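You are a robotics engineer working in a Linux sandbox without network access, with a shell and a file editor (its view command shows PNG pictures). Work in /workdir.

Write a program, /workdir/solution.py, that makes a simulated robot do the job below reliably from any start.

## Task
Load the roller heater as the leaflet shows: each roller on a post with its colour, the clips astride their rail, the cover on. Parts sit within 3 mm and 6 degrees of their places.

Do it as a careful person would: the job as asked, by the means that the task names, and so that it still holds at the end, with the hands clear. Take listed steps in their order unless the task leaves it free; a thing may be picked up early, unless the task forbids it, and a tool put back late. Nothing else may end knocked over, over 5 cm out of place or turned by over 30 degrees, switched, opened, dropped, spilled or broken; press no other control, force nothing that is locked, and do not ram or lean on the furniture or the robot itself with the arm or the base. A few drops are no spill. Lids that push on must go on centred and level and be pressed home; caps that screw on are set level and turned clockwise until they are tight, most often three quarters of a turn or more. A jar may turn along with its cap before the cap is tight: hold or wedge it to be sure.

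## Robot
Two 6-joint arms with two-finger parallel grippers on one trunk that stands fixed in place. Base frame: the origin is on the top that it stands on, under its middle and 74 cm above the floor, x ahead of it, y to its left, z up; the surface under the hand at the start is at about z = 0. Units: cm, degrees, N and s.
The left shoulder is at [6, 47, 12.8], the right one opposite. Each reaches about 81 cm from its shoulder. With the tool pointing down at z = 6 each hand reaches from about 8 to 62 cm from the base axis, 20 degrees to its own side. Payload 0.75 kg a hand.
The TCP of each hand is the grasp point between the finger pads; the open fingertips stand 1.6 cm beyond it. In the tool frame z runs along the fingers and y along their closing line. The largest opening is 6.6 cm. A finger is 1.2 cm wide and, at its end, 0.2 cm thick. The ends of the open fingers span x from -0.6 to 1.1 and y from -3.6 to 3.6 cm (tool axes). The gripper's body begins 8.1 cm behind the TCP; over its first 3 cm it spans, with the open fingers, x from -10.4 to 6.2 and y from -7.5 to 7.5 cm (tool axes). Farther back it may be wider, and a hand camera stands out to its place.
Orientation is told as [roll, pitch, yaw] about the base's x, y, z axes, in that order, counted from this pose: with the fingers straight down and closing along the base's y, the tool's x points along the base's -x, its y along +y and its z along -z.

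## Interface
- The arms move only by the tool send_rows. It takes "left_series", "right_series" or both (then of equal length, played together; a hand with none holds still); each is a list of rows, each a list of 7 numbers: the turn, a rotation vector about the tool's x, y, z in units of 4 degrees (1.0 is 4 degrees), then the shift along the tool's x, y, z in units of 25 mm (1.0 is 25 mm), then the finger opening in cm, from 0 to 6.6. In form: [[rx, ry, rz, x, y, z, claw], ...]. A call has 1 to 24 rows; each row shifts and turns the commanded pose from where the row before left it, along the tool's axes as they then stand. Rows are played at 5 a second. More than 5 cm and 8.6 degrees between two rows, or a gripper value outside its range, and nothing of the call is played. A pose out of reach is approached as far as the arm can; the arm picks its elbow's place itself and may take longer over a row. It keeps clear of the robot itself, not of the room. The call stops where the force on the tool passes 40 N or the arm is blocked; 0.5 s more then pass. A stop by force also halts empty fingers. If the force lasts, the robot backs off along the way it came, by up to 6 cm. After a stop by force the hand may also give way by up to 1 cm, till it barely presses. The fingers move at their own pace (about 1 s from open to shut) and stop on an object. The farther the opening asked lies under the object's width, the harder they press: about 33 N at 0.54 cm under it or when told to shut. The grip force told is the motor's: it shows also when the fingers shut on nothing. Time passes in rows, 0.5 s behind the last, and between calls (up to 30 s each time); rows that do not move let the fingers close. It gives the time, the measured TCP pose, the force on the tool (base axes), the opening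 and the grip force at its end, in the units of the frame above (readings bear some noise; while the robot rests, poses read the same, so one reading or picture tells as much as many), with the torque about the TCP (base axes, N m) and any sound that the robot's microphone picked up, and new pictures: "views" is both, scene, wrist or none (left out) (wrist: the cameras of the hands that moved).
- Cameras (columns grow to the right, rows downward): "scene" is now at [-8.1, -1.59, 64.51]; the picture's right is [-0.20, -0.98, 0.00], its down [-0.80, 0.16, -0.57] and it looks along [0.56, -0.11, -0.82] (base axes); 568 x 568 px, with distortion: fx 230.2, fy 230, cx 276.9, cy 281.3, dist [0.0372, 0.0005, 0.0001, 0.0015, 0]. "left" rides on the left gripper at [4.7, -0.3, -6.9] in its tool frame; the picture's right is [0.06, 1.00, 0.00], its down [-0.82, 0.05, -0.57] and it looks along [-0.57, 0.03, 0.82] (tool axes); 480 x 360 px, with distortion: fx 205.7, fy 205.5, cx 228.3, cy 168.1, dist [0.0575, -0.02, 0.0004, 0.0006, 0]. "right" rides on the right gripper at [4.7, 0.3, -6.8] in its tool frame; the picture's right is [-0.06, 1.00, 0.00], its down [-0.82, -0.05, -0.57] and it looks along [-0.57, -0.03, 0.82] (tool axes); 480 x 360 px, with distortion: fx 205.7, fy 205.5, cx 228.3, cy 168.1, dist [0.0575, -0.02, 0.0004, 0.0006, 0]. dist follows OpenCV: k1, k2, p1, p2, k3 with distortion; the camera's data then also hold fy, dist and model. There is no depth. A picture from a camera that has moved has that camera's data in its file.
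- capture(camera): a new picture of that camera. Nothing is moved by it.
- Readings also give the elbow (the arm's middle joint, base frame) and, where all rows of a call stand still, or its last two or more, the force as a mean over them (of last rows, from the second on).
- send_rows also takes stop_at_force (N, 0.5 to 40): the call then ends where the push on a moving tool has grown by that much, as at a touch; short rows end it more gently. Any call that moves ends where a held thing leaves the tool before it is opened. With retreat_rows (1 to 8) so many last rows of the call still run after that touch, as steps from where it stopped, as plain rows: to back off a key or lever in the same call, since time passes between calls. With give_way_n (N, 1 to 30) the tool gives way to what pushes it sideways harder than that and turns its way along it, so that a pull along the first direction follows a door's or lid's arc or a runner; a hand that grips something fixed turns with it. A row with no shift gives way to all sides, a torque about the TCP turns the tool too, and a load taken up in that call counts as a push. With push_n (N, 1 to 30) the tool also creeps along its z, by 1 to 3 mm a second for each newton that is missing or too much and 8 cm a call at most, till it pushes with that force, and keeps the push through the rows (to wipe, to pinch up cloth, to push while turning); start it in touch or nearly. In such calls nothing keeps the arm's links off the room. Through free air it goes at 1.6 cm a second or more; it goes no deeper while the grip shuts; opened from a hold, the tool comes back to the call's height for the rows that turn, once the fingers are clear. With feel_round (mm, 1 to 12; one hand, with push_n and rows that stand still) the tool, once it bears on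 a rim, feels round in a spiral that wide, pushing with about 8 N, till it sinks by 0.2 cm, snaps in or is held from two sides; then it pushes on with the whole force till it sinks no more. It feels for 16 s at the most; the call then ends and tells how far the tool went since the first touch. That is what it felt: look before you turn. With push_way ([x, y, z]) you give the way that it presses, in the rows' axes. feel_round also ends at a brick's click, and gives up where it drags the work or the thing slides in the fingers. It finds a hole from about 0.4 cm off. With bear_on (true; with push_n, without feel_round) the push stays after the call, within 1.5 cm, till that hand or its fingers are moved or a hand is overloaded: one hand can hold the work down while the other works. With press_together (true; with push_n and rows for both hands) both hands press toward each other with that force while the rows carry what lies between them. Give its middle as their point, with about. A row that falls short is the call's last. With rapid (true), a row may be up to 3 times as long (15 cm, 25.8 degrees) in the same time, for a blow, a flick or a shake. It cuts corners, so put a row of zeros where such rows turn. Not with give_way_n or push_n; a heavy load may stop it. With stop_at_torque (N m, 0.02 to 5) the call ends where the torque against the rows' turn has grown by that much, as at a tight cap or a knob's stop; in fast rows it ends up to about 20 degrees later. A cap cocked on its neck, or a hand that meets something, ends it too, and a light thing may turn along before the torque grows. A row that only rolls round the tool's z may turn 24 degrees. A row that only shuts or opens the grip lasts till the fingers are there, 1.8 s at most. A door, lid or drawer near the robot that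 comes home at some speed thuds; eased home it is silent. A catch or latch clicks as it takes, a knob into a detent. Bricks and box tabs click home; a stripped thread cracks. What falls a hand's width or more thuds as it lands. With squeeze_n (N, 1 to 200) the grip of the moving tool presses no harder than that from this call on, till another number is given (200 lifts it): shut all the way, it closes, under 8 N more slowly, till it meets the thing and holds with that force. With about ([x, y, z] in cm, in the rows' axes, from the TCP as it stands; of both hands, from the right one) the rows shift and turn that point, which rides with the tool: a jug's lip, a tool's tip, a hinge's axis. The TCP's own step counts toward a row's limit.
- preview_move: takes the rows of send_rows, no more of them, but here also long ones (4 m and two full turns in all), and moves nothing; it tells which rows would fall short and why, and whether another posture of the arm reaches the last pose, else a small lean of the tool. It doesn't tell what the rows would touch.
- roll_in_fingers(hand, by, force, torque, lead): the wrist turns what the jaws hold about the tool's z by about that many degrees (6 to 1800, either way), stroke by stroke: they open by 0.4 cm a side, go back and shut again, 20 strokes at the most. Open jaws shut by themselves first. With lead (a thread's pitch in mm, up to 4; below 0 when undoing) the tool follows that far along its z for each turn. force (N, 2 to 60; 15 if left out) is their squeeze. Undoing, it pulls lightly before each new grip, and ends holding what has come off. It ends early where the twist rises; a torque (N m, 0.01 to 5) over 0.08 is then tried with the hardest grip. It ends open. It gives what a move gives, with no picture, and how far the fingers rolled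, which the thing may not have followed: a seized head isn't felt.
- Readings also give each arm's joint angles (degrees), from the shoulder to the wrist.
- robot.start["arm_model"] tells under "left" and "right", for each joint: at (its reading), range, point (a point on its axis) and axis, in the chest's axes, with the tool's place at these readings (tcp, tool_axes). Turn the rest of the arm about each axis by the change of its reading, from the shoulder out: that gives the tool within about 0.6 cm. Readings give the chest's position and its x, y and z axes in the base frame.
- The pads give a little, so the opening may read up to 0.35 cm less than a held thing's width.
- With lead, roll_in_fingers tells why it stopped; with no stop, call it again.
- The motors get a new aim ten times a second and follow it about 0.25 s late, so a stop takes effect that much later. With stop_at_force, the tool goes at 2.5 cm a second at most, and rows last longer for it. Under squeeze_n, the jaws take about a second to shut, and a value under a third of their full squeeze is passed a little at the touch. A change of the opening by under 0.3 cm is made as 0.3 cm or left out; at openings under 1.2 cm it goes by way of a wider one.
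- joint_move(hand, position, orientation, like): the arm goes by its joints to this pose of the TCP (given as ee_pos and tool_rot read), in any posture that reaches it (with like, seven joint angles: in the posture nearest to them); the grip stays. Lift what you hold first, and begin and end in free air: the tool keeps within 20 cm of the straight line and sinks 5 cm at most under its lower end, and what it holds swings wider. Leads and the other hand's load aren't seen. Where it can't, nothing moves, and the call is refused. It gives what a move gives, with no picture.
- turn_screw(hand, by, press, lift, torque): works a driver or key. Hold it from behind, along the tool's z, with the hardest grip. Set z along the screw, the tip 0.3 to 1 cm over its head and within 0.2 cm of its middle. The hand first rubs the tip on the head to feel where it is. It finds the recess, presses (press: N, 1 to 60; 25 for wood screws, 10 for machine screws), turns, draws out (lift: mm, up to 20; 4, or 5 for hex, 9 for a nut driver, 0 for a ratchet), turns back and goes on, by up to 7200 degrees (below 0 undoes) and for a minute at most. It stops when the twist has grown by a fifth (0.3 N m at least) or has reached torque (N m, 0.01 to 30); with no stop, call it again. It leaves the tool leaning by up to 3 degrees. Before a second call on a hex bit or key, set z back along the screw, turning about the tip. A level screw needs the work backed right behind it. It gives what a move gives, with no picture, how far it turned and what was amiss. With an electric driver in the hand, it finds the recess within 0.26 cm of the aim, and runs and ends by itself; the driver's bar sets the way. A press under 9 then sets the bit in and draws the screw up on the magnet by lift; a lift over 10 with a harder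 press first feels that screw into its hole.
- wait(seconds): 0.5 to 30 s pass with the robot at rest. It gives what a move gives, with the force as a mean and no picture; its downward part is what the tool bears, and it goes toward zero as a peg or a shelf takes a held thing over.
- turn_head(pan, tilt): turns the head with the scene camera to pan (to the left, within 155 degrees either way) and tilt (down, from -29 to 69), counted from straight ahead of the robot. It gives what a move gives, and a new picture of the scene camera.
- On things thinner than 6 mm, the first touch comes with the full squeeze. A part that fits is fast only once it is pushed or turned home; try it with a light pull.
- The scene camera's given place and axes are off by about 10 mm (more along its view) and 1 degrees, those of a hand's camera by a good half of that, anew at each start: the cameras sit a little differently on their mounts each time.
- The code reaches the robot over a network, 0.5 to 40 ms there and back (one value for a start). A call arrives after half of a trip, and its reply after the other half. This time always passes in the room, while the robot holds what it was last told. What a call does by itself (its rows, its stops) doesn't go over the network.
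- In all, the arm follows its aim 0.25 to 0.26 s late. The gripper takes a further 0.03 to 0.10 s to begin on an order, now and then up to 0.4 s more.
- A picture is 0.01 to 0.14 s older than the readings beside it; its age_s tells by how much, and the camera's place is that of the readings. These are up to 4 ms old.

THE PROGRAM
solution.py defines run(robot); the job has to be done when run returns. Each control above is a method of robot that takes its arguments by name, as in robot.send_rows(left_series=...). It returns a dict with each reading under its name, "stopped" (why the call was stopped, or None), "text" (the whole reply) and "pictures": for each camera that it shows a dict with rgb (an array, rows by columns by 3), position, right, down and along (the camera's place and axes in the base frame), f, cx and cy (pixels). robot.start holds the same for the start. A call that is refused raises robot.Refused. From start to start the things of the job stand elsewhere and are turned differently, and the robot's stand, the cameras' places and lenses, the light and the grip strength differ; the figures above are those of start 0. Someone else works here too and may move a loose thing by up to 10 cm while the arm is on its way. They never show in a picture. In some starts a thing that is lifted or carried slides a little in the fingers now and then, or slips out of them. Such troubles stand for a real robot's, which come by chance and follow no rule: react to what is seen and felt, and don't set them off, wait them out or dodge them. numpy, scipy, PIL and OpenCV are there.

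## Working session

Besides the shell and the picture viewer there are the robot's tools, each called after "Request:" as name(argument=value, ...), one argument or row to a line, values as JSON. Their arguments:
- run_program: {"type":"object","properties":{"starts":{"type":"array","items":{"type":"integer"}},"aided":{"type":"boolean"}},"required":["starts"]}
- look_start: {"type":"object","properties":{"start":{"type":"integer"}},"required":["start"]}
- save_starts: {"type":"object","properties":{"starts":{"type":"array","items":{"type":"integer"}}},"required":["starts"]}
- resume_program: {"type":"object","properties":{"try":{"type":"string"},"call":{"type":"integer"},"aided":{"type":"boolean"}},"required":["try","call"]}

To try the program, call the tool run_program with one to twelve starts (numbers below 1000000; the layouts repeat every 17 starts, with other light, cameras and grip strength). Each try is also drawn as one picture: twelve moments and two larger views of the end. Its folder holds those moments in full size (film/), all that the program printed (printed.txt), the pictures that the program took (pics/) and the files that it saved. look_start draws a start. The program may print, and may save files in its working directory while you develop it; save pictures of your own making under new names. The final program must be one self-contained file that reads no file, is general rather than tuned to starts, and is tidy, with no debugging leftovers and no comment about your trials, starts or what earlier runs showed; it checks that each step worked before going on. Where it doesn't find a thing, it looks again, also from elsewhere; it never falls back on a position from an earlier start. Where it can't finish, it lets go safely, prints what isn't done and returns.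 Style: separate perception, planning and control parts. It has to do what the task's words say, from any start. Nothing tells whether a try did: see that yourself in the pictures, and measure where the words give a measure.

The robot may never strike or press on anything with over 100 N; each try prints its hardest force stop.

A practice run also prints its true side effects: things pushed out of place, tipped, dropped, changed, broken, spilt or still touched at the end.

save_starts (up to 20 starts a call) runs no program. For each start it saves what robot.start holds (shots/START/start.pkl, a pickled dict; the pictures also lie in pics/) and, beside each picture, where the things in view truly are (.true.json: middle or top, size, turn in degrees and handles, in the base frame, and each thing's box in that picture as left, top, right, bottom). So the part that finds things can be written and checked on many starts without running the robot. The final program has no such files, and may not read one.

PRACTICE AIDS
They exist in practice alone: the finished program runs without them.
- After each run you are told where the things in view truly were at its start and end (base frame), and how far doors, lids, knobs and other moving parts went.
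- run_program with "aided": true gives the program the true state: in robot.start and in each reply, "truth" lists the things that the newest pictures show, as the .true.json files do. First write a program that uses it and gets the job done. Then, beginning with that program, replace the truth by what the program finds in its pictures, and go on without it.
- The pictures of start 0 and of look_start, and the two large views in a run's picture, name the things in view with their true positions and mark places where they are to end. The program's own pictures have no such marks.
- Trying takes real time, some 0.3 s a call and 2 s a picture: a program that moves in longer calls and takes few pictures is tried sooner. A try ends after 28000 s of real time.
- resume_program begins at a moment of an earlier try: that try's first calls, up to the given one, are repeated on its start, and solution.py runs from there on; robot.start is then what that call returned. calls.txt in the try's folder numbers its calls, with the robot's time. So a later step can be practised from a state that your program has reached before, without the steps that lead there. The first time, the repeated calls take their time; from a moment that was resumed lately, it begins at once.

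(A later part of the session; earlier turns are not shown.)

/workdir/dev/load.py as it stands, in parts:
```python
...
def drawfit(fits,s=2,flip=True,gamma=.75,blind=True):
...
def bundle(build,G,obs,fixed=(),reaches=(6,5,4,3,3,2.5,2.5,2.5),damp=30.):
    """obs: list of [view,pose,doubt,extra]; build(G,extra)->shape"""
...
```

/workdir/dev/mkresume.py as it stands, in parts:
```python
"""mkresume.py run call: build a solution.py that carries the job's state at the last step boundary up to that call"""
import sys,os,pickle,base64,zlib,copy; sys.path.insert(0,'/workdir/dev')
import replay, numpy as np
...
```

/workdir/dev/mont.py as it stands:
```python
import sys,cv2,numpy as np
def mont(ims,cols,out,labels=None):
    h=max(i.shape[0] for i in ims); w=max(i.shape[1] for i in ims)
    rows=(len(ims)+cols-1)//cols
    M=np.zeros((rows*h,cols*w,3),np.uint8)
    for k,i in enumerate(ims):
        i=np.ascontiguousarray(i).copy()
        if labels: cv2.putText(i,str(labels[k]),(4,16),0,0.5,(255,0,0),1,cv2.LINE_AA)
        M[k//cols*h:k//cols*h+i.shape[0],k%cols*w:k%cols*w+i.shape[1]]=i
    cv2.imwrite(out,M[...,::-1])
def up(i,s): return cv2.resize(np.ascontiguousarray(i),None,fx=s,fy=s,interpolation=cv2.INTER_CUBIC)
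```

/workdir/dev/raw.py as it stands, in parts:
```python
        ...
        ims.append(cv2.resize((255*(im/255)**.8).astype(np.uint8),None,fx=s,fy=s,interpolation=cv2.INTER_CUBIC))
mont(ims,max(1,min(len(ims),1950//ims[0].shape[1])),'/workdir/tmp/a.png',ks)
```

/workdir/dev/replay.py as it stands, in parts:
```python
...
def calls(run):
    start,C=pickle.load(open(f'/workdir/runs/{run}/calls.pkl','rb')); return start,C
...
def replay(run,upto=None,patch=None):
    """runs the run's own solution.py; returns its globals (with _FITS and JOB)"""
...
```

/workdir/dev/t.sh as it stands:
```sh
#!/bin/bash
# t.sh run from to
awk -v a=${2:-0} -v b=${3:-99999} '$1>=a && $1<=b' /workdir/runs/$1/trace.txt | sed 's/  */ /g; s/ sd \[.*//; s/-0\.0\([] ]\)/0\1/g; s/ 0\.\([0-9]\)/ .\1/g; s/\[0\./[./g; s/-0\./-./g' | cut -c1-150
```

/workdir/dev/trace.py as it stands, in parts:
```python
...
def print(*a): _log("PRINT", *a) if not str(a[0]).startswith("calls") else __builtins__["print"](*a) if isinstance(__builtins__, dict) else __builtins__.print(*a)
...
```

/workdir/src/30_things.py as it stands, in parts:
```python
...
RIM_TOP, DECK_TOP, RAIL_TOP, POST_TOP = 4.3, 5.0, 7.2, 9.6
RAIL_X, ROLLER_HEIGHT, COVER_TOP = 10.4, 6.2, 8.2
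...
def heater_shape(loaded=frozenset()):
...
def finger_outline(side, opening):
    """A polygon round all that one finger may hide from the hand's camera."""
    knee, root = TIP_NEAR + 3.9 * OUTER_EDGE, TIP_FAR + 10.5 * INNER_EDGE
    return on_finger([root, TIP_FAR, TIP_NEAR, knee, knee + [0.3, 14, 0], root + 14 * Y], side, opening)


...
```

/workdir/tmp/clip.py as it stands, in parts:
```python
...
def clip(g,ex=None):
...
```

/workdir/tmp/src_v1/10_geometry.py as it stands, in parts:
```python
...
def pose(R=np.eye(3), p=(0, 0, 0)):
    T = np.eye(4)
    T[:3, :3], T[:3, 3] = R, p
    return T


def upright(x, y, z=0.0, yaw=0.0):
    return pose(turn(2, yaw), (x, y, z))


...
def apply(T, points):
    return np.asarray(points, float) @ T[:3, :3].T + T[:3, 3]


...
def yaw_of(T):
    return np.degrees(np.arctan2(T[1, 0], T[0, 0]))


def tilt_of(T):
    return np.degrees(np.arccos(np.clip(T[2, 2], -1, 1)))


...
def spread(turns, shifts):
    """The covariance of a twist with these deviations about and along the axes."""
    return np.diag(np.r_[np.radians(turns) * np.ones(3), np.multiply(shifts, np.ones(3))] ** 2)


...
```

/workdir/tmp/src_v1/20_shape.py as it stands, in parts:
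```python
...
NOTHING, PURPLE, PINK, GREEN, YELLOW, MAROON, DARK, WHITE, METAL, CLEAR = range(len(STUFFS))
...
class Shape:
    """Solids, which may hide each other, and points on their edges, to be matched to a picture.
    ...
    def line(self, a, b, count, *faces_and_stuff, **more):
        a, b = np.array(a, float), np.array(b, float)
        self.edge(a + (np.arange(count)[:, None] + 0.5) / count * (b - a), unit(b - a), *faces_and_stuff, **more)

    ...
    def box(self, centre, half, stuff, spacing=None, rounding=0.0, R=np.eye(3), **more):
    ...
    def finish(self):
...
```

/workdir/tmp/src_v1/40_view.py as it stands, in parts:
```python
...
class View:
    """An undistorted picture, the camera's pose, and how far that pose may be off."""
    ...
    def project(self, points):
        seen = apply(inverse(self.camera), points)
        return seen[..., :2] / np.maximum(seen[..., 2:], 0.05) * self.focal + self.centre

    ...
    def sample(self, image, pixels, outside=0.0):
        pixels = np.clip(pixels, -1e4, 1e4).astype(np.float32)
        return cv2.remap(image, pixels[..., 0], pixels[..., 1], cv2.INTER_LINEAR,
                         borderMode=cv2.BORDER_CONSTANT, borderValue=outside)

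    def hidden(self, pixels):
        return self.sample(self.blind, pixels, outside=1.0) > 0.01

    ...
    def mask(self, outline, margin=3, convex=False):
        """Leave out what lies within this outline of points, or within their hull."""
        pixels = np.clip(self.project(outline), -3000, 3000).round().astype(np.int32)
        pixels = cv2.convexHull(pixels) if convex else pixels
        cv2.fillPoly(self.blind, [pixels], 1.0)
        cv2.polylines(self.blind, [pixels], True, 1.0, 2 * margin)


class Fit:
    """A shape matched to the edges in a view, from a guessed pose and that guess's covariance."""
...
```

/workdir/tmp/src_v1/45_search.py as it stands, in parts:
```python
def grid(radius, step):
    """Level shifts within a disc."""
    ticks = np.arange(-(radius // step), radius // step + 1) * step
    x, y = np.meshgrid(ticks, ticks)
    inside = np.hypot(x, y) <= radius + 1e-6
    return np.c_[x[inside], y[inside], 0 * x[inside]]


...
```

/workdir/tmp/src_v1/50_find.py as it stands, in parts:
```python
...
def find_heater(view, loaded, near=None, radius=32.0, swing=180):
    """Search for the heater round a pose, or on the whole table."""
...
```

```bash
cd /workdir; python3 - <<'E'
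import sys; sys.path.insert(0,'dev')
import replay, numpy as np
st,C=replay.calls('013_start7')
for k,(n,kw,r) in enumerate(C,1):
    if r.get('pictures') and k>70 and k<250:
        T=r['truth']; T=T['things'] if isinstance(T,dict) else T
        print(k,[(t['centre'],t['yaw'],t['tilt'],t['foot_top_z']) for t in T if t['name']=='roller clip' and t['centre'][1]>-13])
E
dev/t.sh 013_start7 95 212 | grep -v "lowered"
```

```text
78 []
83 []
87 []
94 []
101 [([24.1, -10.2, 15.9], -84.0, 1, [14.0, 17.8])]
107 [([24.4, -10.4, 10.0], -84.0, 1, [8.1, 12.0])]
118 [([24.2, -10.4, 7.0], -85.0, 3, [5.0, 9.0])]
121 [([24.2, -10.4, 7.0], -85.0, 3, [5.0, 8.9])]
123 [([24.2, -10.4, 7.0], -85.0, 3, [5.0, 8.9])]
130 [([24.2, -10.4, 7.0], -85.0, 3, [5.0, 8.9])]
136 [([27.1, -10.1, 15.8], -84.0, 1, [13.9, 17.8]), ([24.2, -10.4, 7.0], -85.0, 3, [5.0, 8.9])]
141 [([27.1, -10.1, 10.3], -85.0, 0, [8.4, 12.2]), ([24.2, -10.4, 7.0], -85.0, 3, [5.0, 8.9])]
152 [([27.3, -10.0, 6.9], -85.0, 1, [5.0, 8.8]), ([24.2, -10.4, 7.0], -85.0, 3, [5.0, 8.9])]
155 [([27.3, -10.0, 6.9], -85.0, 1, [5.0, 8.8]), ([24.2, -10.4, 7.0], -85.0, 3, [5.0, 8.9])]
157 [([27.3, -10.0, 6.9], -85.0, 1, [5.0, 8.8]), ([24.2, -10.4, 7.0], -85.0, 3, [5.0, 8.9])]
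164 [([27.3, -10.0, 6.9], -85.0, 1, [5.0, 8.8]), ([24.2, -10.4, 7.0], -85.0, 3, [5.0, 8.9])]
171 [([30.0, -9.7, 15.8], 96.0, 1, [13.9, 17.8]), ([27.3, -10.0, 6.9], -85.0, 1, [5.0, 8.8]), ([24.2, -10.4, 7.0], -85.0, 3, [5.0, 8.9])]
176 [([30.3, -9.8, 10.0], 96.0, 1, [8.1, 11.9]), ([27.3, -10.0, 6.9], -85.0, 1, [5.0, 8.8]), ([24.2, -10.4, 7.0], -85.0, 3, [5.0, 8.9])]
208 [([30.3, -9.7, 7.0], 96.0, 5, [5.0, 9.0]), ([27.3, -10.1, 6.9], -85.0, 0, [5.0, 8.8]), ([24.2, -10.4, 7.0], -85.0, 3, [5.0, 8.9])]
211 [([30.3, -9.8, 7.0], 96.0, 5, [5.0, 9.0]), ([27.3, -10.1, 6.9], -85.0, 0, [5.0, 8.8]), ([24.2, -10.4, 7.0], -85.0, 3, [5.0, 8.9])]
213 [([30.3, -9.8, 7.0], 96.0, 5, [5.0, 9.0]), ([27.3, -10.1, 6.9], -85.0, 0, [5.0, 8.8]), ([24.2, -10.4, 7.0], -85.0, 3, [5.0, 8.9])]
220 [([30.3, -9.8, 7.0], 96.0, 5, [5.0, 9.0]), ([27.3, -10.1, 6.9], -85.0, 0, [5.0, 8.8]), ([24.2, -10.4, 7.0], -85.0, 3, [5.0, 8.9])]
226 [([33.0, -9.5, 15.8], 96.0, 0, [13.9, 17.7]), ([30.3, -9.8, 7.0], 96.0, 5, [5.0, 9.0]), ([27.3, -10.1, 6.9], -85.0, 0, [5.0, 8.8]), ([24.2, -10.4, 7.0], -85.0, 3, [5.0, 8.9])]
231 [([33.2, -9.5, 10.2], 96.0, 0, [8.3, 12.1]), ([30.3, -9.8, 7.0], 96.0, 5, [5.0, 9.0]), ([27.3, -10.1, 6.9], -85.0, 0, [5.0, 8.8]), ([24.2, -10.4, 7.0], -85.0, 3, [5.0, 8.9])]
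244 [([33.2, -9.4, 7.0], 96.0, 3, [5.0, 8.9]), ([30.3, -9.8, 7.0], 96.0, 5, [5.0, 9.0]), ([27.3, -10.1, 6.9], -85.0, 0, [5.0, 8.8]), ([24.2, -10.4, 7.0], -85.0, 3, [5.0, 8.9])]
247 [([33.2, -9.5, 7.0], 96.0, 3, [5.0, 8.9]), ([30.3, -9.8, 7.0], 96.0, 5, [5.0, 9.0]), ([27.3, -10.1, 6.9], -85.0, 0, [5.0, 8.8]), ([24.2, -10.4, 7.0], -85.0, 3, [5.0, 8.9])]
249 [([33.2, -9.5, 7.0], 96.0, 3, [5.0, 8.9]), ([30.3, -9.8, 7.0], 96.0, 5, [5.0, 9.0]), ([27.3, -10.1, 6.9], -85.0, 0, [5.0, 8.8]), ([24.2, -10.4, 7.0], -85.0, 3, [5.0, 8.9])]
 95 go r [26.74 -41.53 5.18] miss [.1 -.1 -.4] [-.03 .01 -.12] b2 .3 st F [1 -1 6] w 3.41
 96 go r [26.68 -41.51 4.52] miss [.0 -.1 -.4] [.03 -.01 -.04] b2 .4 st F [2 -1 6] w 3.41
 97 go r [26.67 -41.51 4.21] miss [.0 -.2 .1] [.04 -.02 .02] b2 .4 st F [0 -1 6] w 3.41
 98 fingers .0 -> 1.66
 99 go r [26.85 -41.40 13.55] miss [-.2 .5 .2] [-.14 -.13 -.05] b2 .3 st F [2 1 -7] w 1.66
 99 SEAT
 100 go r [23.74 -10.22 13.64] miss [-.1 -.1 0] [.12 -.11 -.14] b2 .0 st F [-4 -11 -6] w 1.66
 101 fit clip 77/97 s0.93 at [23.76 -10.21 13.94] yaw -83.7 tilt .0 d [.1 .0 -.1][.00 .03 .30]
 101 fit heater 182/195 s0.00 at [27.25 .38 .02] yaw -83.7 tilt .2 d [.2 .0 -.1][.13 .07 .02]
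 102 go r [23.68 -10.49 11.13] miss [.2 -.2 -.3] [.22 .04 -.08] b2 0 st F [-1 2 5] w 1.66
 103 go r [23.83 -10.41 9.87] miss [.0 -.1 -.3] [.08 -.05 -.07] b2 .0 st F [-0 2 6] w 1.66
 104 go r [23.92 -10.53 9.06] miss [-.1 .1 -.2] [-.02 .08 .11] b2 .0 st F [1 1 5] w 1.66
 105 go r [23.98 -10.53 8.43] miss [0 .0 .2] [-.08 .07 -.07] b2 .2 st F [0 1 5] w 1.66
 106 go r [23.99 -10.47 8.13] miss [.1 -.1 .2] [-.09 .01 .08] b2 .3 st F [1 1 5] w 1.66
 107 fit clip 79/98 s0.88 at [23.97 -10.46 8.14] yaw -83.5 tilt .3 d [.2 .3 .5][-.01 -.02 .04]
 107 fit heater 127/150 s0.00 at [27.20 .35 .01] yaw -83.7 tilt .0 d [.0 .0 0][.02 -.05 .01]
 108 go r [23.95 -10.48 7.73] miss [.1 .1 .2] [-.08 .00 .02] b2 .1 st F [1 2 4] w 1.66
 109 go r [23.85 -10.56 7.42] miss [.0 .1 .1] [.01 .08 .03] b2 0 st F [2 2 4] w 1.66
 110 go r [23.94 -10.35 6.91] miss [-.3 .1 .0] [-.08 -.13 -.24] b2 .1 st F [1 1 8] w 1.65
 111 go r [23.98 -10.25 6.66] miss [-.7 .4 -.2] [-.11 -.23 -.36] b2 .1 st [.0 .1 .2 0 -.1] F [1 0 11] w 1.64
 112 go r [23.96 -10.32 6.41] miss [-.4 .3 .3] [-.10 -.16 -.10] b2 .1 st [.0 .5 .2 .0 .2] F [2 1 12] w 1.64
 112 pressed to 26 N, left .10 miss [-.10 -.16] load 7
 113 go r [23.94 -10.41 6.00] miss [-.3 .3 .2] [-.08 -.08 -.17] b2 .1 st [0 .6 .1 .1 .3] F [1 3 12] w 1.61
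 114 go r [23.89 -10.45 5.46] miss [0 .0 .1] [-.03 -.03 -.02] b2 .1 st [0 .8 .1 .2 .2] F [1 2 13] w 1.61
 114 pressed to 26 N, left .10 miss [-.03 -.03] load 8
 115 go r [23.94 -10.43 4.89] miss [.1 -.1 0] [-.08 -.05 .01] b2 .1 st [0 .8 .1 .2 .1] F [-1 -0 18] w 1.62
 116 go r [23.96 -10.41 4.88] miss [0 .1 0] [-.09 -.07 -.41] b2 .1 st [.0 .6 .3 .1 -.1] F [1 2 22] w 1.62
 116 pressed to 14 N, left .68 miss [-.09 -.07] load 18
 117 go r [24.13 -10.38 9.22] miss [0 .1 0] [-.01 -.00 -.00] b2 .1 st F [-4 -6 4] w 1.62
 118 fit clip 65/80 s0.79 at [23.75 -10.41 5.07] yaw -83.1 tilt 2.9 d [-3.0 .7 .6][-.02 -.23 .19]
 118 fit heater 100/131 s0.00 at [27.22 .37 .05] yaw -83.8 tilt .2 d [.1 .1 0][-.01 .02 .05]
 119 fingers 2.3200000000000003 -> 2.29
 120 go r [24.05 -10.36 14.53] miss [.0 0 .1] [.01 -.04 -.03] b2 .1 st F [0 0 -7] w 2.33
 120 CHECK_SEATED
 121 fit heater 234/263 s0.00 at [27.24 .45 .02] yaw -83.8 tilt .2 d [.2 .1 .0][-.08 .02 .02]
 121 fit clip 109/131 s0.86 at [23.76 -10.40 5.10] yaw -84.4 tilt 2.6 d [-2.8 0 -.6][.00 -.12 .10]
 121 PLAN ('right', 'clip', '[26.7 -35.4 .1]', 'grasp', 0, 'slot', 11, '[10.4 -1.5 5.0]', 'cost 1.4')
 121 PICK
 122 go r [26.52 -35.35 15.59] miss [.3 .1 -.1] [.20 -.02 -.19] b2 .0 st F [8 6 2] w 3.43
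 123 find clip 127/151 s0.82 at [26.82 -35.49 -.05] yaw 92.2 tilt .2 d [0 -.2 2.5][-.11 -.10 -.15]
 124 go r [26.72 -35.49 15.55] miss [.0 .5 .0] [.10 .00 -.31] b2 .0 st F [2 2 4] w 3.43
 125 go r [26.83 -35.62 10.36] miss [0 0 -.2] [-.00 .13 -.03] b2 .3 st F [0 1 5] w 3.43
 126 go r [26.90 -35.56 8.00] miss [.0 0 .2] [-.07 .07 -.01] b2 .4 st F [2 -1 6] w 3.43
 127 go r [26.82 -35.50 6.92] miss [.0 -.1 .1] [-.00 .00 .00] b2 .4 st F [1 -1 4] w 3.43
 128 go r [26.85 -35.48 6.23] miss [0 -.1 .1] [-.03 -.01 -.01] b2 .3 st F [2 -1 4] w 3.43
 129 go r [26.78 -35.51 5.57] miss [0 -.1 .0] [.04 .02 -.02] b2 .3 st F [2 0 5] w 3.43
 130 find clip 111/137 s0.92 at [26.67 -35.53 .42] yaw 90.3 tilt .1 d [-.1 0 -1.9][-.04 .15 .47]
 131 go r [26.61 -35.50 4.78] miss [-.1 .1 .0] [.06 -.03 .07] b2 .3 st F [2 0 6] w 3.43
 132 go r [26.61 -35.53 4.23] miss [.0 .1 .1] [.06 -.01 -.01] b2 .4 st F [1 0 6] w 3.43
 133 fingers .0 -> 1.7
 134 go r [26.70 -35.42 13.61] miss [.5 -.2 .3] [-.03 -.11 -.11] b2 .5 st F [2 -0 -7] w 1.68
 134 SEAT
 135 go r [26.74 -10.19 13.67] miss [-.1 .1 .2] [.12 .06 -.17] b2 .0 st F [-6 -11 -5] w 1.68
 136 fit clip 71/84 s0.94 at [26.80 -10.01 13.85] yaw -83.7 tilt 1.5 d [1.0 .8 .2][-.06 .06 .16]
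 136 fit heater 192/211 s0.00 at [27.23 .48 .01] yaw -83.8 tilt .2 d [.1 .2 0][-.11 .01 .01]
 137 go r [26.76 -9.91 10.94] miss [.1 -.1 -.1] [.08 -.13 .06] b2 .2 st F [-1 -1 2] w 1.68
 138 go r [26.72 -9.98 9.79] miss [.2 -.2 .0] [.12 -.06 -.09] b2 0 st F [1 3 5] w 1.68
 139 go r [26.73 -9.99 9.05] miss [-.1 0 .1] [.11 -.05 .04] b2 -.2 st F [1 2 5] w 1.68
 140 go r [26.78 -10.01 8.32] miss [-.1 0 .1] [.07 -.03 .03] b2 -.2 st F [0 2 5] w 1.68
 141 fit clip 71/84 s0.93 at [26.76 -10.05 8.37] yaw -83.9 tilt .4 d [-.3 .1 0][-.00 -.03 .08]
 141 fit heater 113/133 s0.00 at [27.21 .42 -.01] yaw -83.9 tilt .1 d [.1 .0 0][.05 -.02 -.01]
 142 go r [26.88 -10.15 7.86] miss [0 -.1 -.1] [-.05 .07 -.12] b2 -.1 st F [1 1 6] w 1.68
 143 go r [27.01 -10.19 7.43] miss [.2 .2 -.1] [-.19 .11 .01] b2 0 st F [2 1 4] w 1.68
 144 go r [26.86 -10.02 6.81] miss [-.2 .4 -.1] [-.03 -.06 -.13] b2 -.1 st F [3 6 10] w 1.65
 145 go r [26.84 -9.93 6.50] miss [-.5 .4 0] [-.02 -.15 -.22] b2 -.1 st [-.1 .2 0 .2 .1] F [4 5 12] w 1.57
 146 go r [26.81 -10.02 6.39] miss [-.4 .2 0] [.02 -.06 -.11] b2 -.1 st [-.1 .6 -.1 .2 .3] F [-4 -6 8] w 1.56
 146 pressed to 26 N, left .11 miss [.02 -.06] load 3
 147 go r [26.84 -10.00 5.92] miss [-.2 .2 0] [-.02 -.08 -.20] b2 -.1 st [-.1 1.0 -.3 .1 .4] F [1 2 16] w 1.57
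 148 go r [26.85 -9.98 5.33] miss [.0 .2 -.1] [-.02 -.10 .11] b2 -.1 st [-.1 1.2 -.1 .1 .2] F [2 3 13] w 1.57
 148 pressed to 26 N, left -.00 miss [-.02 -.10] load 8
 149 go r [26.84 -10.00 4.86] miss [-.2 .2 -.1] [-.02 -.09 -.07] b2 -.1 st [-.2 1.0 .0 .2 .2] F [2 4 14] w 1.57
 150 go r [26.91 -9.98 4.65] miss [-.4 .4 -.1] [-.09 -.10 -.31] b2 -.1 st [-.2 1.1 0 .2 .2] F [3 4 23] w 1.57
 150 pressed to 17 N, left .47 miss [-.09 -.10] load 18
 151 go r [27.18 -9.98 9.06] miss [-.2 .2 0] [.00 .01 .00] b2 -.1 st F [4 6 14] w 1.56
 152 fit clip 37/44 s0.59 at [26.83 -10.01 4.99] yaw -83.7 tilt .8 d [-1.5 -.4 .1][.04 -.09 .34]
 152 fit heater 96/129 s0.00 at [27.20 .44 .01] yaw -83.9 tilt .2 d [.2 .1 0][-.02 -.01 .01]
 153 fingers 2.26 -> 2.26
 154 go r [26.89 -10.09 14.48] miss [.0 .2 .1] [-.01 .08 .02] b2 -.1 st F [-1 -0 -8] w 2.26
 154 CHECK_SEATED
 155 fit heater 186/211 s0.00 at [27.24 .47 .04] yaw -83.9 tilt .3 d [.2 .2 .0][-.02 .04 .04]
 155 fit clip 103/120 s0.71 at [26.94 -10.01 4.95] yaw -83.4 tilt .3 d [.0 .1 .4][-.02 .10 -.06]
 155 PLAN ('right', 'clip', '[29.8 -29.6 .3]', 'grasp', 1, 'slot', 12, '[10.4 1.5 5.0]', 'cost .9')
 155 PICK
 156 go r [29.23 -31.19 15.59] miss [.2 -.3 -.1] [.16 .03 -.20] b2 .0 st F [8 5 0] w 3.46
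 157 find clip 102/142 s0.72 at [29.70 -29.42 .17] yaw -11.8 tilt .0 d [0 .0 1.7][-.10 .17 -.11]
 158 go r [29.70 -29.43 15.71] miss [.2 .2 .1] [.00 .01 -.42] b2 .0 st F [-7 -6 -3] w 3.46
 159 go r [29.58 -29.39 10.63] miss [-.1 .2 -.1] [.12 -.02 -.09] b2 .1 st F [1 1 5] w 3.46
 160 go r [29.52 -29.36 8.10] miss [.0 -.4 -.2] [.18 -.06 .15] b2 .5 st F [2 0 5] w 3.46
 161 go r [29.54 -29.42 7.06] miss [.1 -.1 -.1] [.16 -.00 .05] b2 .3 st F [0 1 5] w 3.46
 162 go r [29.73 -29.47 6.29] miss [.2 -.1 -.2] [-.03 .05 .07] b2 .4 st F [0 -0 5] w 3.46
 163 go r [29.79 -29.45 5.87] miss [.3 0 0] [-.09 .03 -.06] b2 .2 st F [1 -1 6] w 3.46
 164 find clip 108/138 s0.75 at [29.70 -29.55 .49] yaw -13.4 tilt .1 d [.1 0 -1.5][.03 -.13 .32]
 165 go r [29.77 -29.67 5.25] miss [-.1 .5 .0] [-.06 .12 -.12] b2 .1 st F [2 1 6] w 3.46
 166 go r [29.71 -29.66 4.52] miss [.0 .0 .2] [-.01 .11 .03] b2 .5 st F [2 -1 6] w 3.46
 167 go r [29.74 -29.58 4.26] miss [.0 .0 .3] [-.04 .03 .03] b2 .6 st F [1 -1 6] w 3.46
 168 fingers .0 -> 1.72
 169 go r [29.81 -29.38 13.57] miss [-.3 -.1 -.2] [-.10 -.17 -.07] b2 .6 st F [0 0 -8] w 1.72
 169 SEAT
 170 go r [29.62 -9.71 13.72] miss [-.1 -.1 -.2] [.17 -.03 -.22] b2 .0 st F [-5 -12 -5] w 1.72
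 171 fit clip 79/98 s0.93 at [29.64 -9.73 13.88] yaw -84.2 tilt 1.3 d [1.1 -.9 -.3][.05 -.01 .17]
 171 fit heater 98/106 s0.00 at [27.19 .44 -.03] yaw -83.8 tilt .0 d [0 .0 .1][-.00 -.00 -.03]
 172 go r [29.63 -9.79 11.04] miss [.0 .1 0] [.18 .06 -.03] b2 .1 st F [0 2 5] w 1.72
 173 go r [29.75 -9.79 9.68] miss [-.1 0 0] [.07 .06 .05] b2 .4 st F [0 2 5] w 1.72
 174 go r [29.76 -9.82 8.89] miss [.3 -.2 .0] [.05 .09 .10] b2 .6 st F [1 2 4] w 1.72
 175 go r [29.86 -9.77 8.11] miss [.0 0 .2] [-.05 .04 .07] b2 .4 st F [0 3 5] w 1.72
 176 fit clip 76/97 s0.94 at [29.85 -9.81 8.08] yaw -84.0 tilt .2 d [-.1 .1 .1][-.00 -.02 .04]
 176 fit heater 34/36 s0.00 at [27.20 .44 .01] yaw -83.8 tilt .0 d [.0 .0 0][.01 .01 .01]
 177 go r [29.84 -9.80 7.66] miss [-.1 -.2 .2] [-.03 .05 .09] b2 .4 st F [1 2 5] w 1.72
 178 go r [29.94 -9.86 7.32] miss [.4 -.1 .1] [-.12 .12 .13] b2 .4 st F [-1 -3 3] w 1.72
 179 go r [29.95 -9.62 6.87] miss [-.1 .2 -.1] [-.13 -.12 -.30] b2 .1 st F [2 3 8] w 1.7
 180 go r [30.03 -9.51 6.75] miss [-.5 .5 -.1] [-.22 -.23 -.45] b2 .1 st [.0 .0 .4 .1 -.2] F [2 4 10] w 1.66
 181 go r [30.09 -9.54 6.70] miss [-.5 .7 -.2] [-.28 -.20 -.40] b2 .1 st [.0 .2 .6 .2 -.2] F [6 6 15] w 1.65
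 182 go r [30.08 -9.57 6.66] miss [-.5 .7 -.1] [-.27 -.17 -.36] b2 .1 st [.0 .5 .6 .3 .1] F [5 7 16] w 1.65
 183 go r [30.09 -9.71 6.59] miss [-.3 .5 .1] [-.28 -.03 -.29] b2 .1 st [.0 .8 .5 .5 .2] F [-0 -4 10] w 1.62
 184 go r [30.09 -9.71 6.58] miss [-.3 .5 .1] [-.28 -.03 -.28] b2 .1 st [.1 1.0 .4 .5 .1] F [0 -4 13] w 1.62
 185 go r [30.09 -9.70 6.58] miss [-.3 .5 .1] [-.28 -.04 -.28] b2 .1 st [.1 1.2 .3 .5 .1] F [1 -3 15] w 1.62
 186 go r [30.09 -9.68 6.58] miss [-.4 .5 .1] [-.27 -.07 -.28] b2 .1 st [.2 1.5 .3 .5 .1] F [2 -1 17] w 1.62
 187 go r [30.05 -9.70 6.32] miss [-.1 .3 .0] [-.24 -.04 -.02] b2 .1 st [.2 1.7 .3 .5 .2] F [-1 -9 14] w 1.62
 187 pressed to 26 N, left .02 miss [-.24 -.04] load 9
 188 go r [30.08 -9.67 6.10] miss [.0 .2 -.1] [-.27 -.07 -.31] b2 .1 st [.2 1.6 .3 .5 .2] F [3 -1 19] w 1.62
 189 go r [30.11 -9.66 5.88] miss [-.1 .4 .0] [-.30 -.08 -.17] b2 .1 st [.2 1.5 .7 .4 -.3] F [3 0 20] w 1.62
 190 go r [30.11 -9.64 5.78] miss [-.2 .4 .1] [-.29 -.10 -.27] b2 .1 st [.2 1.4 .6 .5 -.2] F [5 -0 20] w 1.62
 191 go r [30.10 -9.67 5.63] miss [-.2 .5 0] [-.29 -.07 -.23] b2 .1 st [.2 1.4 .7 .5 -.2] F [5 2 19] w 1.62
 192 go r [30.10 -9.67 5.61] miss [-.2 .5 .1] [-.29 -.07 -.26] b2 .1 st [.2 1.5 .6 .6 0] F [3 -2 19] w 1.62
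 193 go r [30.10 -9.67 5.59] miss [-.2 .5 .1] [-.29 -.07 -.24] b2 .1 st [.2 1.5 .5 .6 0] F [4 -2 19] w 1.62
 194 go r [30.10 -9.67 5.58] miss [-.2 .5 .1] [-.29 -.07 -.23] b2 .1 st [.2 1.6 .5 .6 0] F [3 -2 19] w 1.62
 195 go r [30.10 -9.69 5.55] miss [-.2 .6 0] [-.29 -.06 -.20] b2 .1 st [.2 1.7 .5 .6 .0] F [3 -2 19] w 1.62
 196 go r [30.05 -9.71 5.29] miss [.1 .3 .1] [-.24 -.03 .06] b2 .1 st [.1 1.8 .3 .7 .1] F [-3 -8 13] w 1.62
 196 pressed to 26 N, left -.06 miss [-.24 -.03] load 8
 197 go r [30.06 -9.68 5.13] miss [.2 .1 .1] [-.25 -.06 -.38] b2 .1 st [.1 1.5 .4 .6 .0] F [3 0 21] w 1.62
 198 go r [30.03 -9.69 4.82] miss [-.1 .2 0] [-.22 -.05 -.05] b2 .1 st [.2 1.4 .9 .5 -.6] F [3 -1 20] w 1.62
 199 go r [30.04 -9.65 4.75] miss [-.3 .4 -.1] [-.23 -.09 -.32] b2 .1 st [.2 1.3 .6 .4 -.2] F [4 4 24] w 1.62
 200 go r [30.04 -9.64 4.74] miss [-.3 .4 -.1] [-.23 -.10 -.34] b2 .1 st [.2 1.5 .5 .4 -.1] F [3 2 24] w 1.62
 201 go r [30.04 -9.64 4.74] miss [-.3 .4 -.1] [-.23 -.10 -.35] b2 .1 st [.2 1.7 .5 .4 -.1] F [-3 -8 19] w 1.62
 202 go r [30.04 -9.64 4.74] miss [-.3 .4 -.1] [-.23 -.10 -.40] b2 .1 st [.2 1.9 .5 .4 -.1] F [1 -4 24] w 1.62
 203 go r [30.04 -9.64 4.74] miss [-.3 .4 -.1] [-.23 -.10 -.35] b2 .1 st [.2 2.1 .6 .3 -.2] F [-2 -7 24] w 1.62
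 204 go r [30.04 -9.64 4.74] miss [-.3 .4 -.1] [-.23 -.10 -.35] b2 .1 st [.2 2.3 .5 .3 -.2] F [-2 -7 26] w 1.62
 205 go r [30.04 -9.64 4.73] miss [-.3 .4 -.1] [-.23 -.10 -.34] b2 .1 st [.2 2.5 .5 .3 -.2] F [-5 -12 22] w 1.62
 206 go r [30.04 -9.63 4.73] miss [-.3 .5 -.1] [-.23 -.11 -.35] b2 .1 st [.2 2.7 .5 .3 -.1] F [-0 -3 31] w 1.62
 206 pressed to 21 N, left .53 miss [-.23 -.11] load 26
 207 go r [30.28 -9.63 9.21] miss [.0 .0 .0] [-.01 .00 -.02] b2 .1 st F [-1 -1 3] w 1.62
 208 fit clip 38/48 s0.62 at [29.86 -9.66 5.10] yaw -83.0 tilt 2.9 d [-3.2 .8 .7][-.02 -.19 .36]
 208 fit heater 22/23 s0.00 at [27.20 .44 -.02] yaw -83.8 tilt .0 d [.0 .0 0][-.00 .00 -.02]
 209 fingers 2.3200000000000003 -> 2.33
 210 go r [30.29 -9.38 14.72] miss [-.1 .2 0] [-.10 -.23 -.22] b2 .1 st F [0 1 -7] w 2.33
 210 CHECK_SEATED
 211 fit heater 97/106 s0.00 at [27.21 .45 -.00] yaw -83.9 tilt .1 d [0 .0 0][-.01 .01 -.00]
 211 fit clip 105/126 s0.73 at [29.87 -9.72 5.10] yaw -82.9 tilt 2.3 d [-2.3 .2 1.0][-.01 .06 .12]
 211 PLAN ('right', 'clip', '[23.4 -21.7 .5]', 'grasp', 0, 'slot', 13, '[10.4 4.5 5.0]', 'cost .9')
 211 PICK
 212 go r [23.25 -21.75 15.37] miss [.1 -.1 -.2] [.19 .05 .03] b2 .0 st F [6 9 1] w 3.43
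```

```bash
cd /workdir; cat > tmp/c1.py <<'E'
import sys; sys.path.insert(0,'/workdir/dev')
import replay, load, copy
from load import *
G=replay.replay('013_start7')
H=upright(27.23,.44,0,-83.8); L=frozenset(range(14)); ims=[]
for k in (263,270,277,284):
    v0=G['_VIEWS'][k][0]
    v=View.__new__(View); v.__dict__.update(v0.__dict__); v.maps={}
    px=v.project(apply(H,grid(14,.4)[(np.abs(grid(14,.4)[:,:2])<(13.5,7.5)).all(1)]+[0,0,DECK_TOP]))[None]
    vals=v.sample(v.rgb,px)[~v.hidden(px)]
    lo,hi=np.percentile(vals,[5,92],axis=0); print(len(vals),lo,hi)
    v.rgb=((v.rgb-lo)/(hi-lo)*160+55).clip(0,255).astype(np.float32)
    f=Fit(v,heater_shape(L),H,spread((0.05, 0.05, 0.3), (0.1, 0.1, 0.03)),(8,5,4,3))
    print(f.support,f.expected,f.pose[:3,3],yaw_of(f.pose),np.sqrt(np.diag(f.covariance)))
    g=find_heater(v,L,H@upright(3,2,0,10),12,35); print(g and (g.support,g.expected,g.pose[:3,3],yaw_of(g.pose)))
    ims.append(drawfit(f,2,gamma=1,blind=False))
mont(ims[:2],2,'/workdir/tmp/a.png')
E
python3 tmp/c1.py
```

```text
1131 [149.799 141.181 152.253] [236.746 227.402 233.044]
120 122 [27.253  0.416 -0.015] -83.84100797822008 [0.003 0.003 0.003 0.051 0.02  0.045]
(120, 122, array([27.253,  0.416, -0.015]), np.float64(-83.83446451083879))
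1129 [133.625 126.826 136.623] [213.302 205.032 210.134]
119 119 [27.291  0.442 -0.058] -83.78128944522139 [0.003 0.004 0.003 0.052 0.02  0.046]
(119, 119, array([27.291,  0.44 , -0.059]), np.float64(-83.79020005902403))
1127 [138.828 131.683 141.833] [222.075 213.725 218.883]
117 117 [27.258  0.418 -0.035] -83.75633222903946 [0.003 0.004 0.003 0.052 0.02  0.046]
(117, 117, array([27.258,  0.418, -0.035]), np.float64(-83.76522598199182))
1122 [158.248 148.775 160.125] [249.327 239.621 245.292]
115 116 [27.279  0.45  -0.045] -83.82894759900931 [0.003 0.004 0.003 0.052 0.019 0.045]
(115, 116, array([27.279,  0.447, -0.046]), np.float64(-83.85068989897032))
```

View /workdir/tmp/a.png

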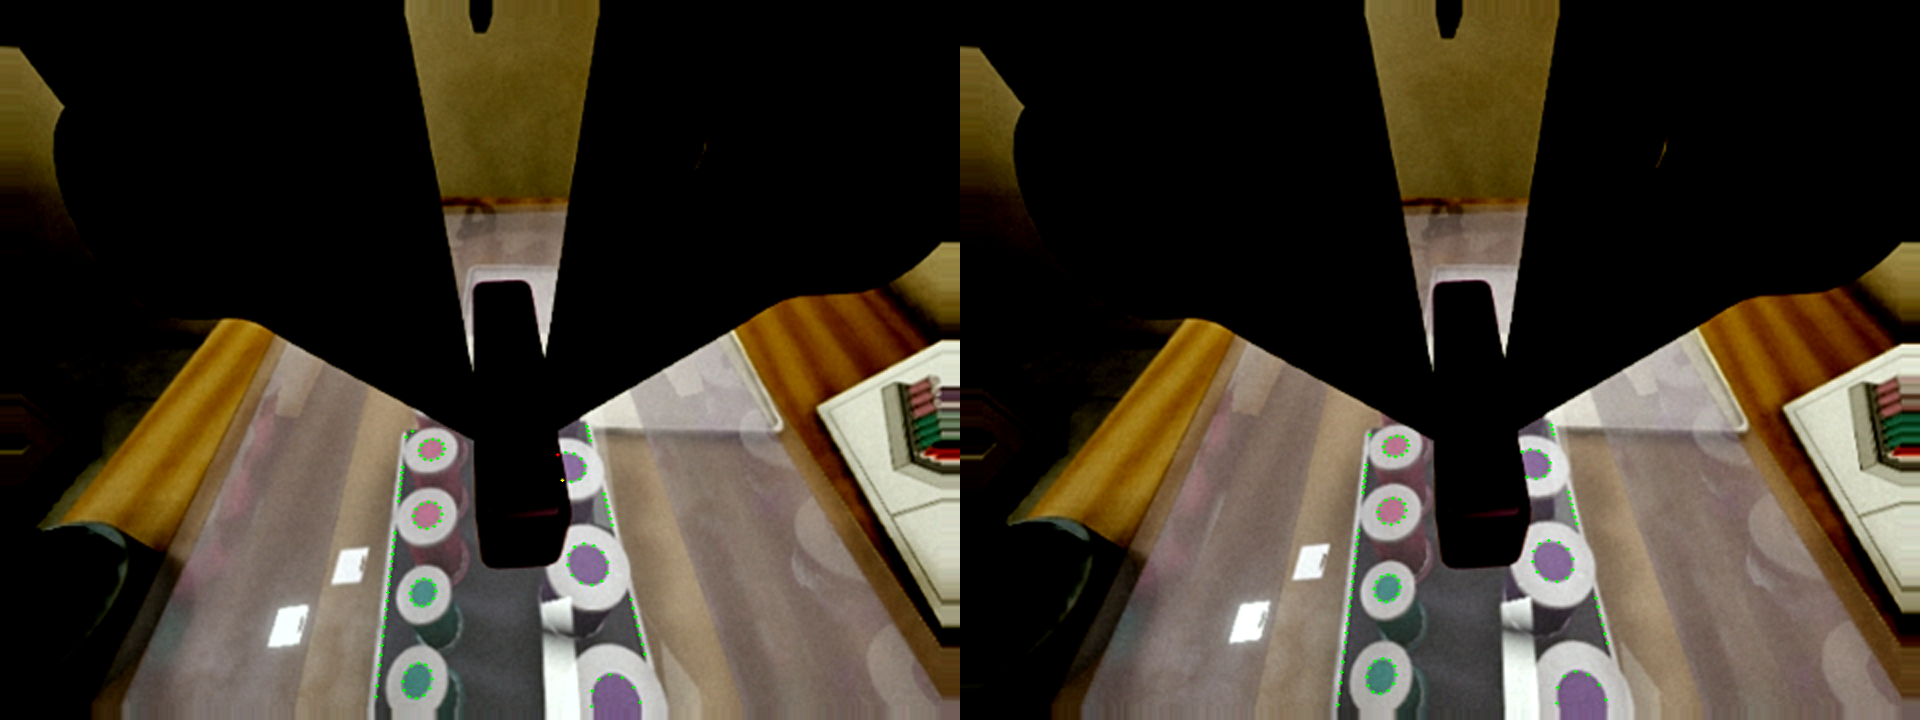

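```bash
cd /workdir; cat > tmp/c2.py <<'E'
import sys; sys.path.insert(0,'/workdir/dev')
import replay, load, copy
from load import *
G=replay.replay('013_start7')
def build(g,ex):
    shape = Shape()
    shape.box((0, 0, COVER_TOP + 1.0), (g['hx'], g['hy'], 1.0), MAROON, spacing=0.21, rounding=0.21)
    half=np.array([g['lx'],g['ly'],0]); t=g['t']; top=g['top']
    for out in (X,Y,-X,-Y):
        along=np.cross(Z,out); middle,reach=out*half,along*(half-0.5)
        shape.box(middle-out*t/2+Z*top/2,np.abs(along*half+out*t/2+Z*top/2),CLEAR)
        n=int(np.abs(reach).sum()/0.22)
        for offset,a,b in ((top*Z,out,Z),(g['b']*Z,out,-Z),(-t*out+g['b']*Z,-out,-Z)):
            shape.line(middle+offset-reach,middle+offset+reach,n,a,b,CLEAR)
    return shape.finish()
g=dict(hx=3.52,hy=.78,lx=13.25,ly=7.2,t=.2,top=8.15,b=0.)
obs=[]
for k,w,f in G['_FITS']:
    if 'cover' in w:
        v=f.view
        if k>260:
            v.blind[:]=0; v.blind[:3]=1; v.blind[-8:]=1; v.blind[:,:12]=1; v.blind[:,-12:]=1
            for side in (-1,1): v.mask(apply(G['_VIEWS'][k][1],finger_outline(side,1.55)))
        obs.append([v,f.pose,spread(1,.3),0])
g=bundle(build,g,obs,fixed=('b','hx','hy'))
fs=[Fit(o[0],build(g,0),o[1],spread(2,.3),(4,3,2.5)) for o in obs]
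for f in fs: print(f.support,f.expected,f.pose[:3,3],yaw_of(f.pose),tilt_of(f.pose),np.degrees(np.sqrt(np.diag(f.covariance)[:3])),np.sqrt(np.diag(f.covariance)[3:]))
mont([drawfit(f,2,gamma=1.3,blind=False) for f in fs[:4]],2,'/workdir/tmp/a.png')
E
python3 tmp/c2.py
```

```text
res [0.17 0.14 0.17 0.17 0.2  0.18]
{'hx': 3.52, 'hy': 0.78, 'lx': 13.197, 'ly': 7.196, 't': 0.127, 'top': 8.063, 'b': 0.0}
sd {'lx': 0.073, 'ly': 0.026, 't': 0.026, 'top': 0.032}
212 302 [ 43.161 -32.409   0.488] 90.44103341856491 0.4999023661996468 [0.117 0.113 0.109] [0.021 0.018 0.016]
199 272 [ 43.157 -32.368   0.47 ] 90.52887691953704 0.3936101573080175 [0.085 0.088 0.098] [0.016 0.013 0.011]
160 189 [27.153  0.515 13.712] 95.7001437200789 0.4519399450482643 [0.047 0.084 0.081] [0.015 0.007 0.008]
154 189 [27.001  0.433 13.462] 96.1487473395587 0.24317683879884963 [0.048 0.084 0.083] [0.015 0.007 0.008]
156 189 [26.934  0.516 13.307] 95.90645770033363 0.611622887165902 [0.048 0.083 0.083] [0.015 0.007 0.008]
165 189 [27.024  0.734 13.406] 95.94326229789561 0.5901107832280217 [0.045 0.083 0.08 ] [0.015 0.006 0.008]
```

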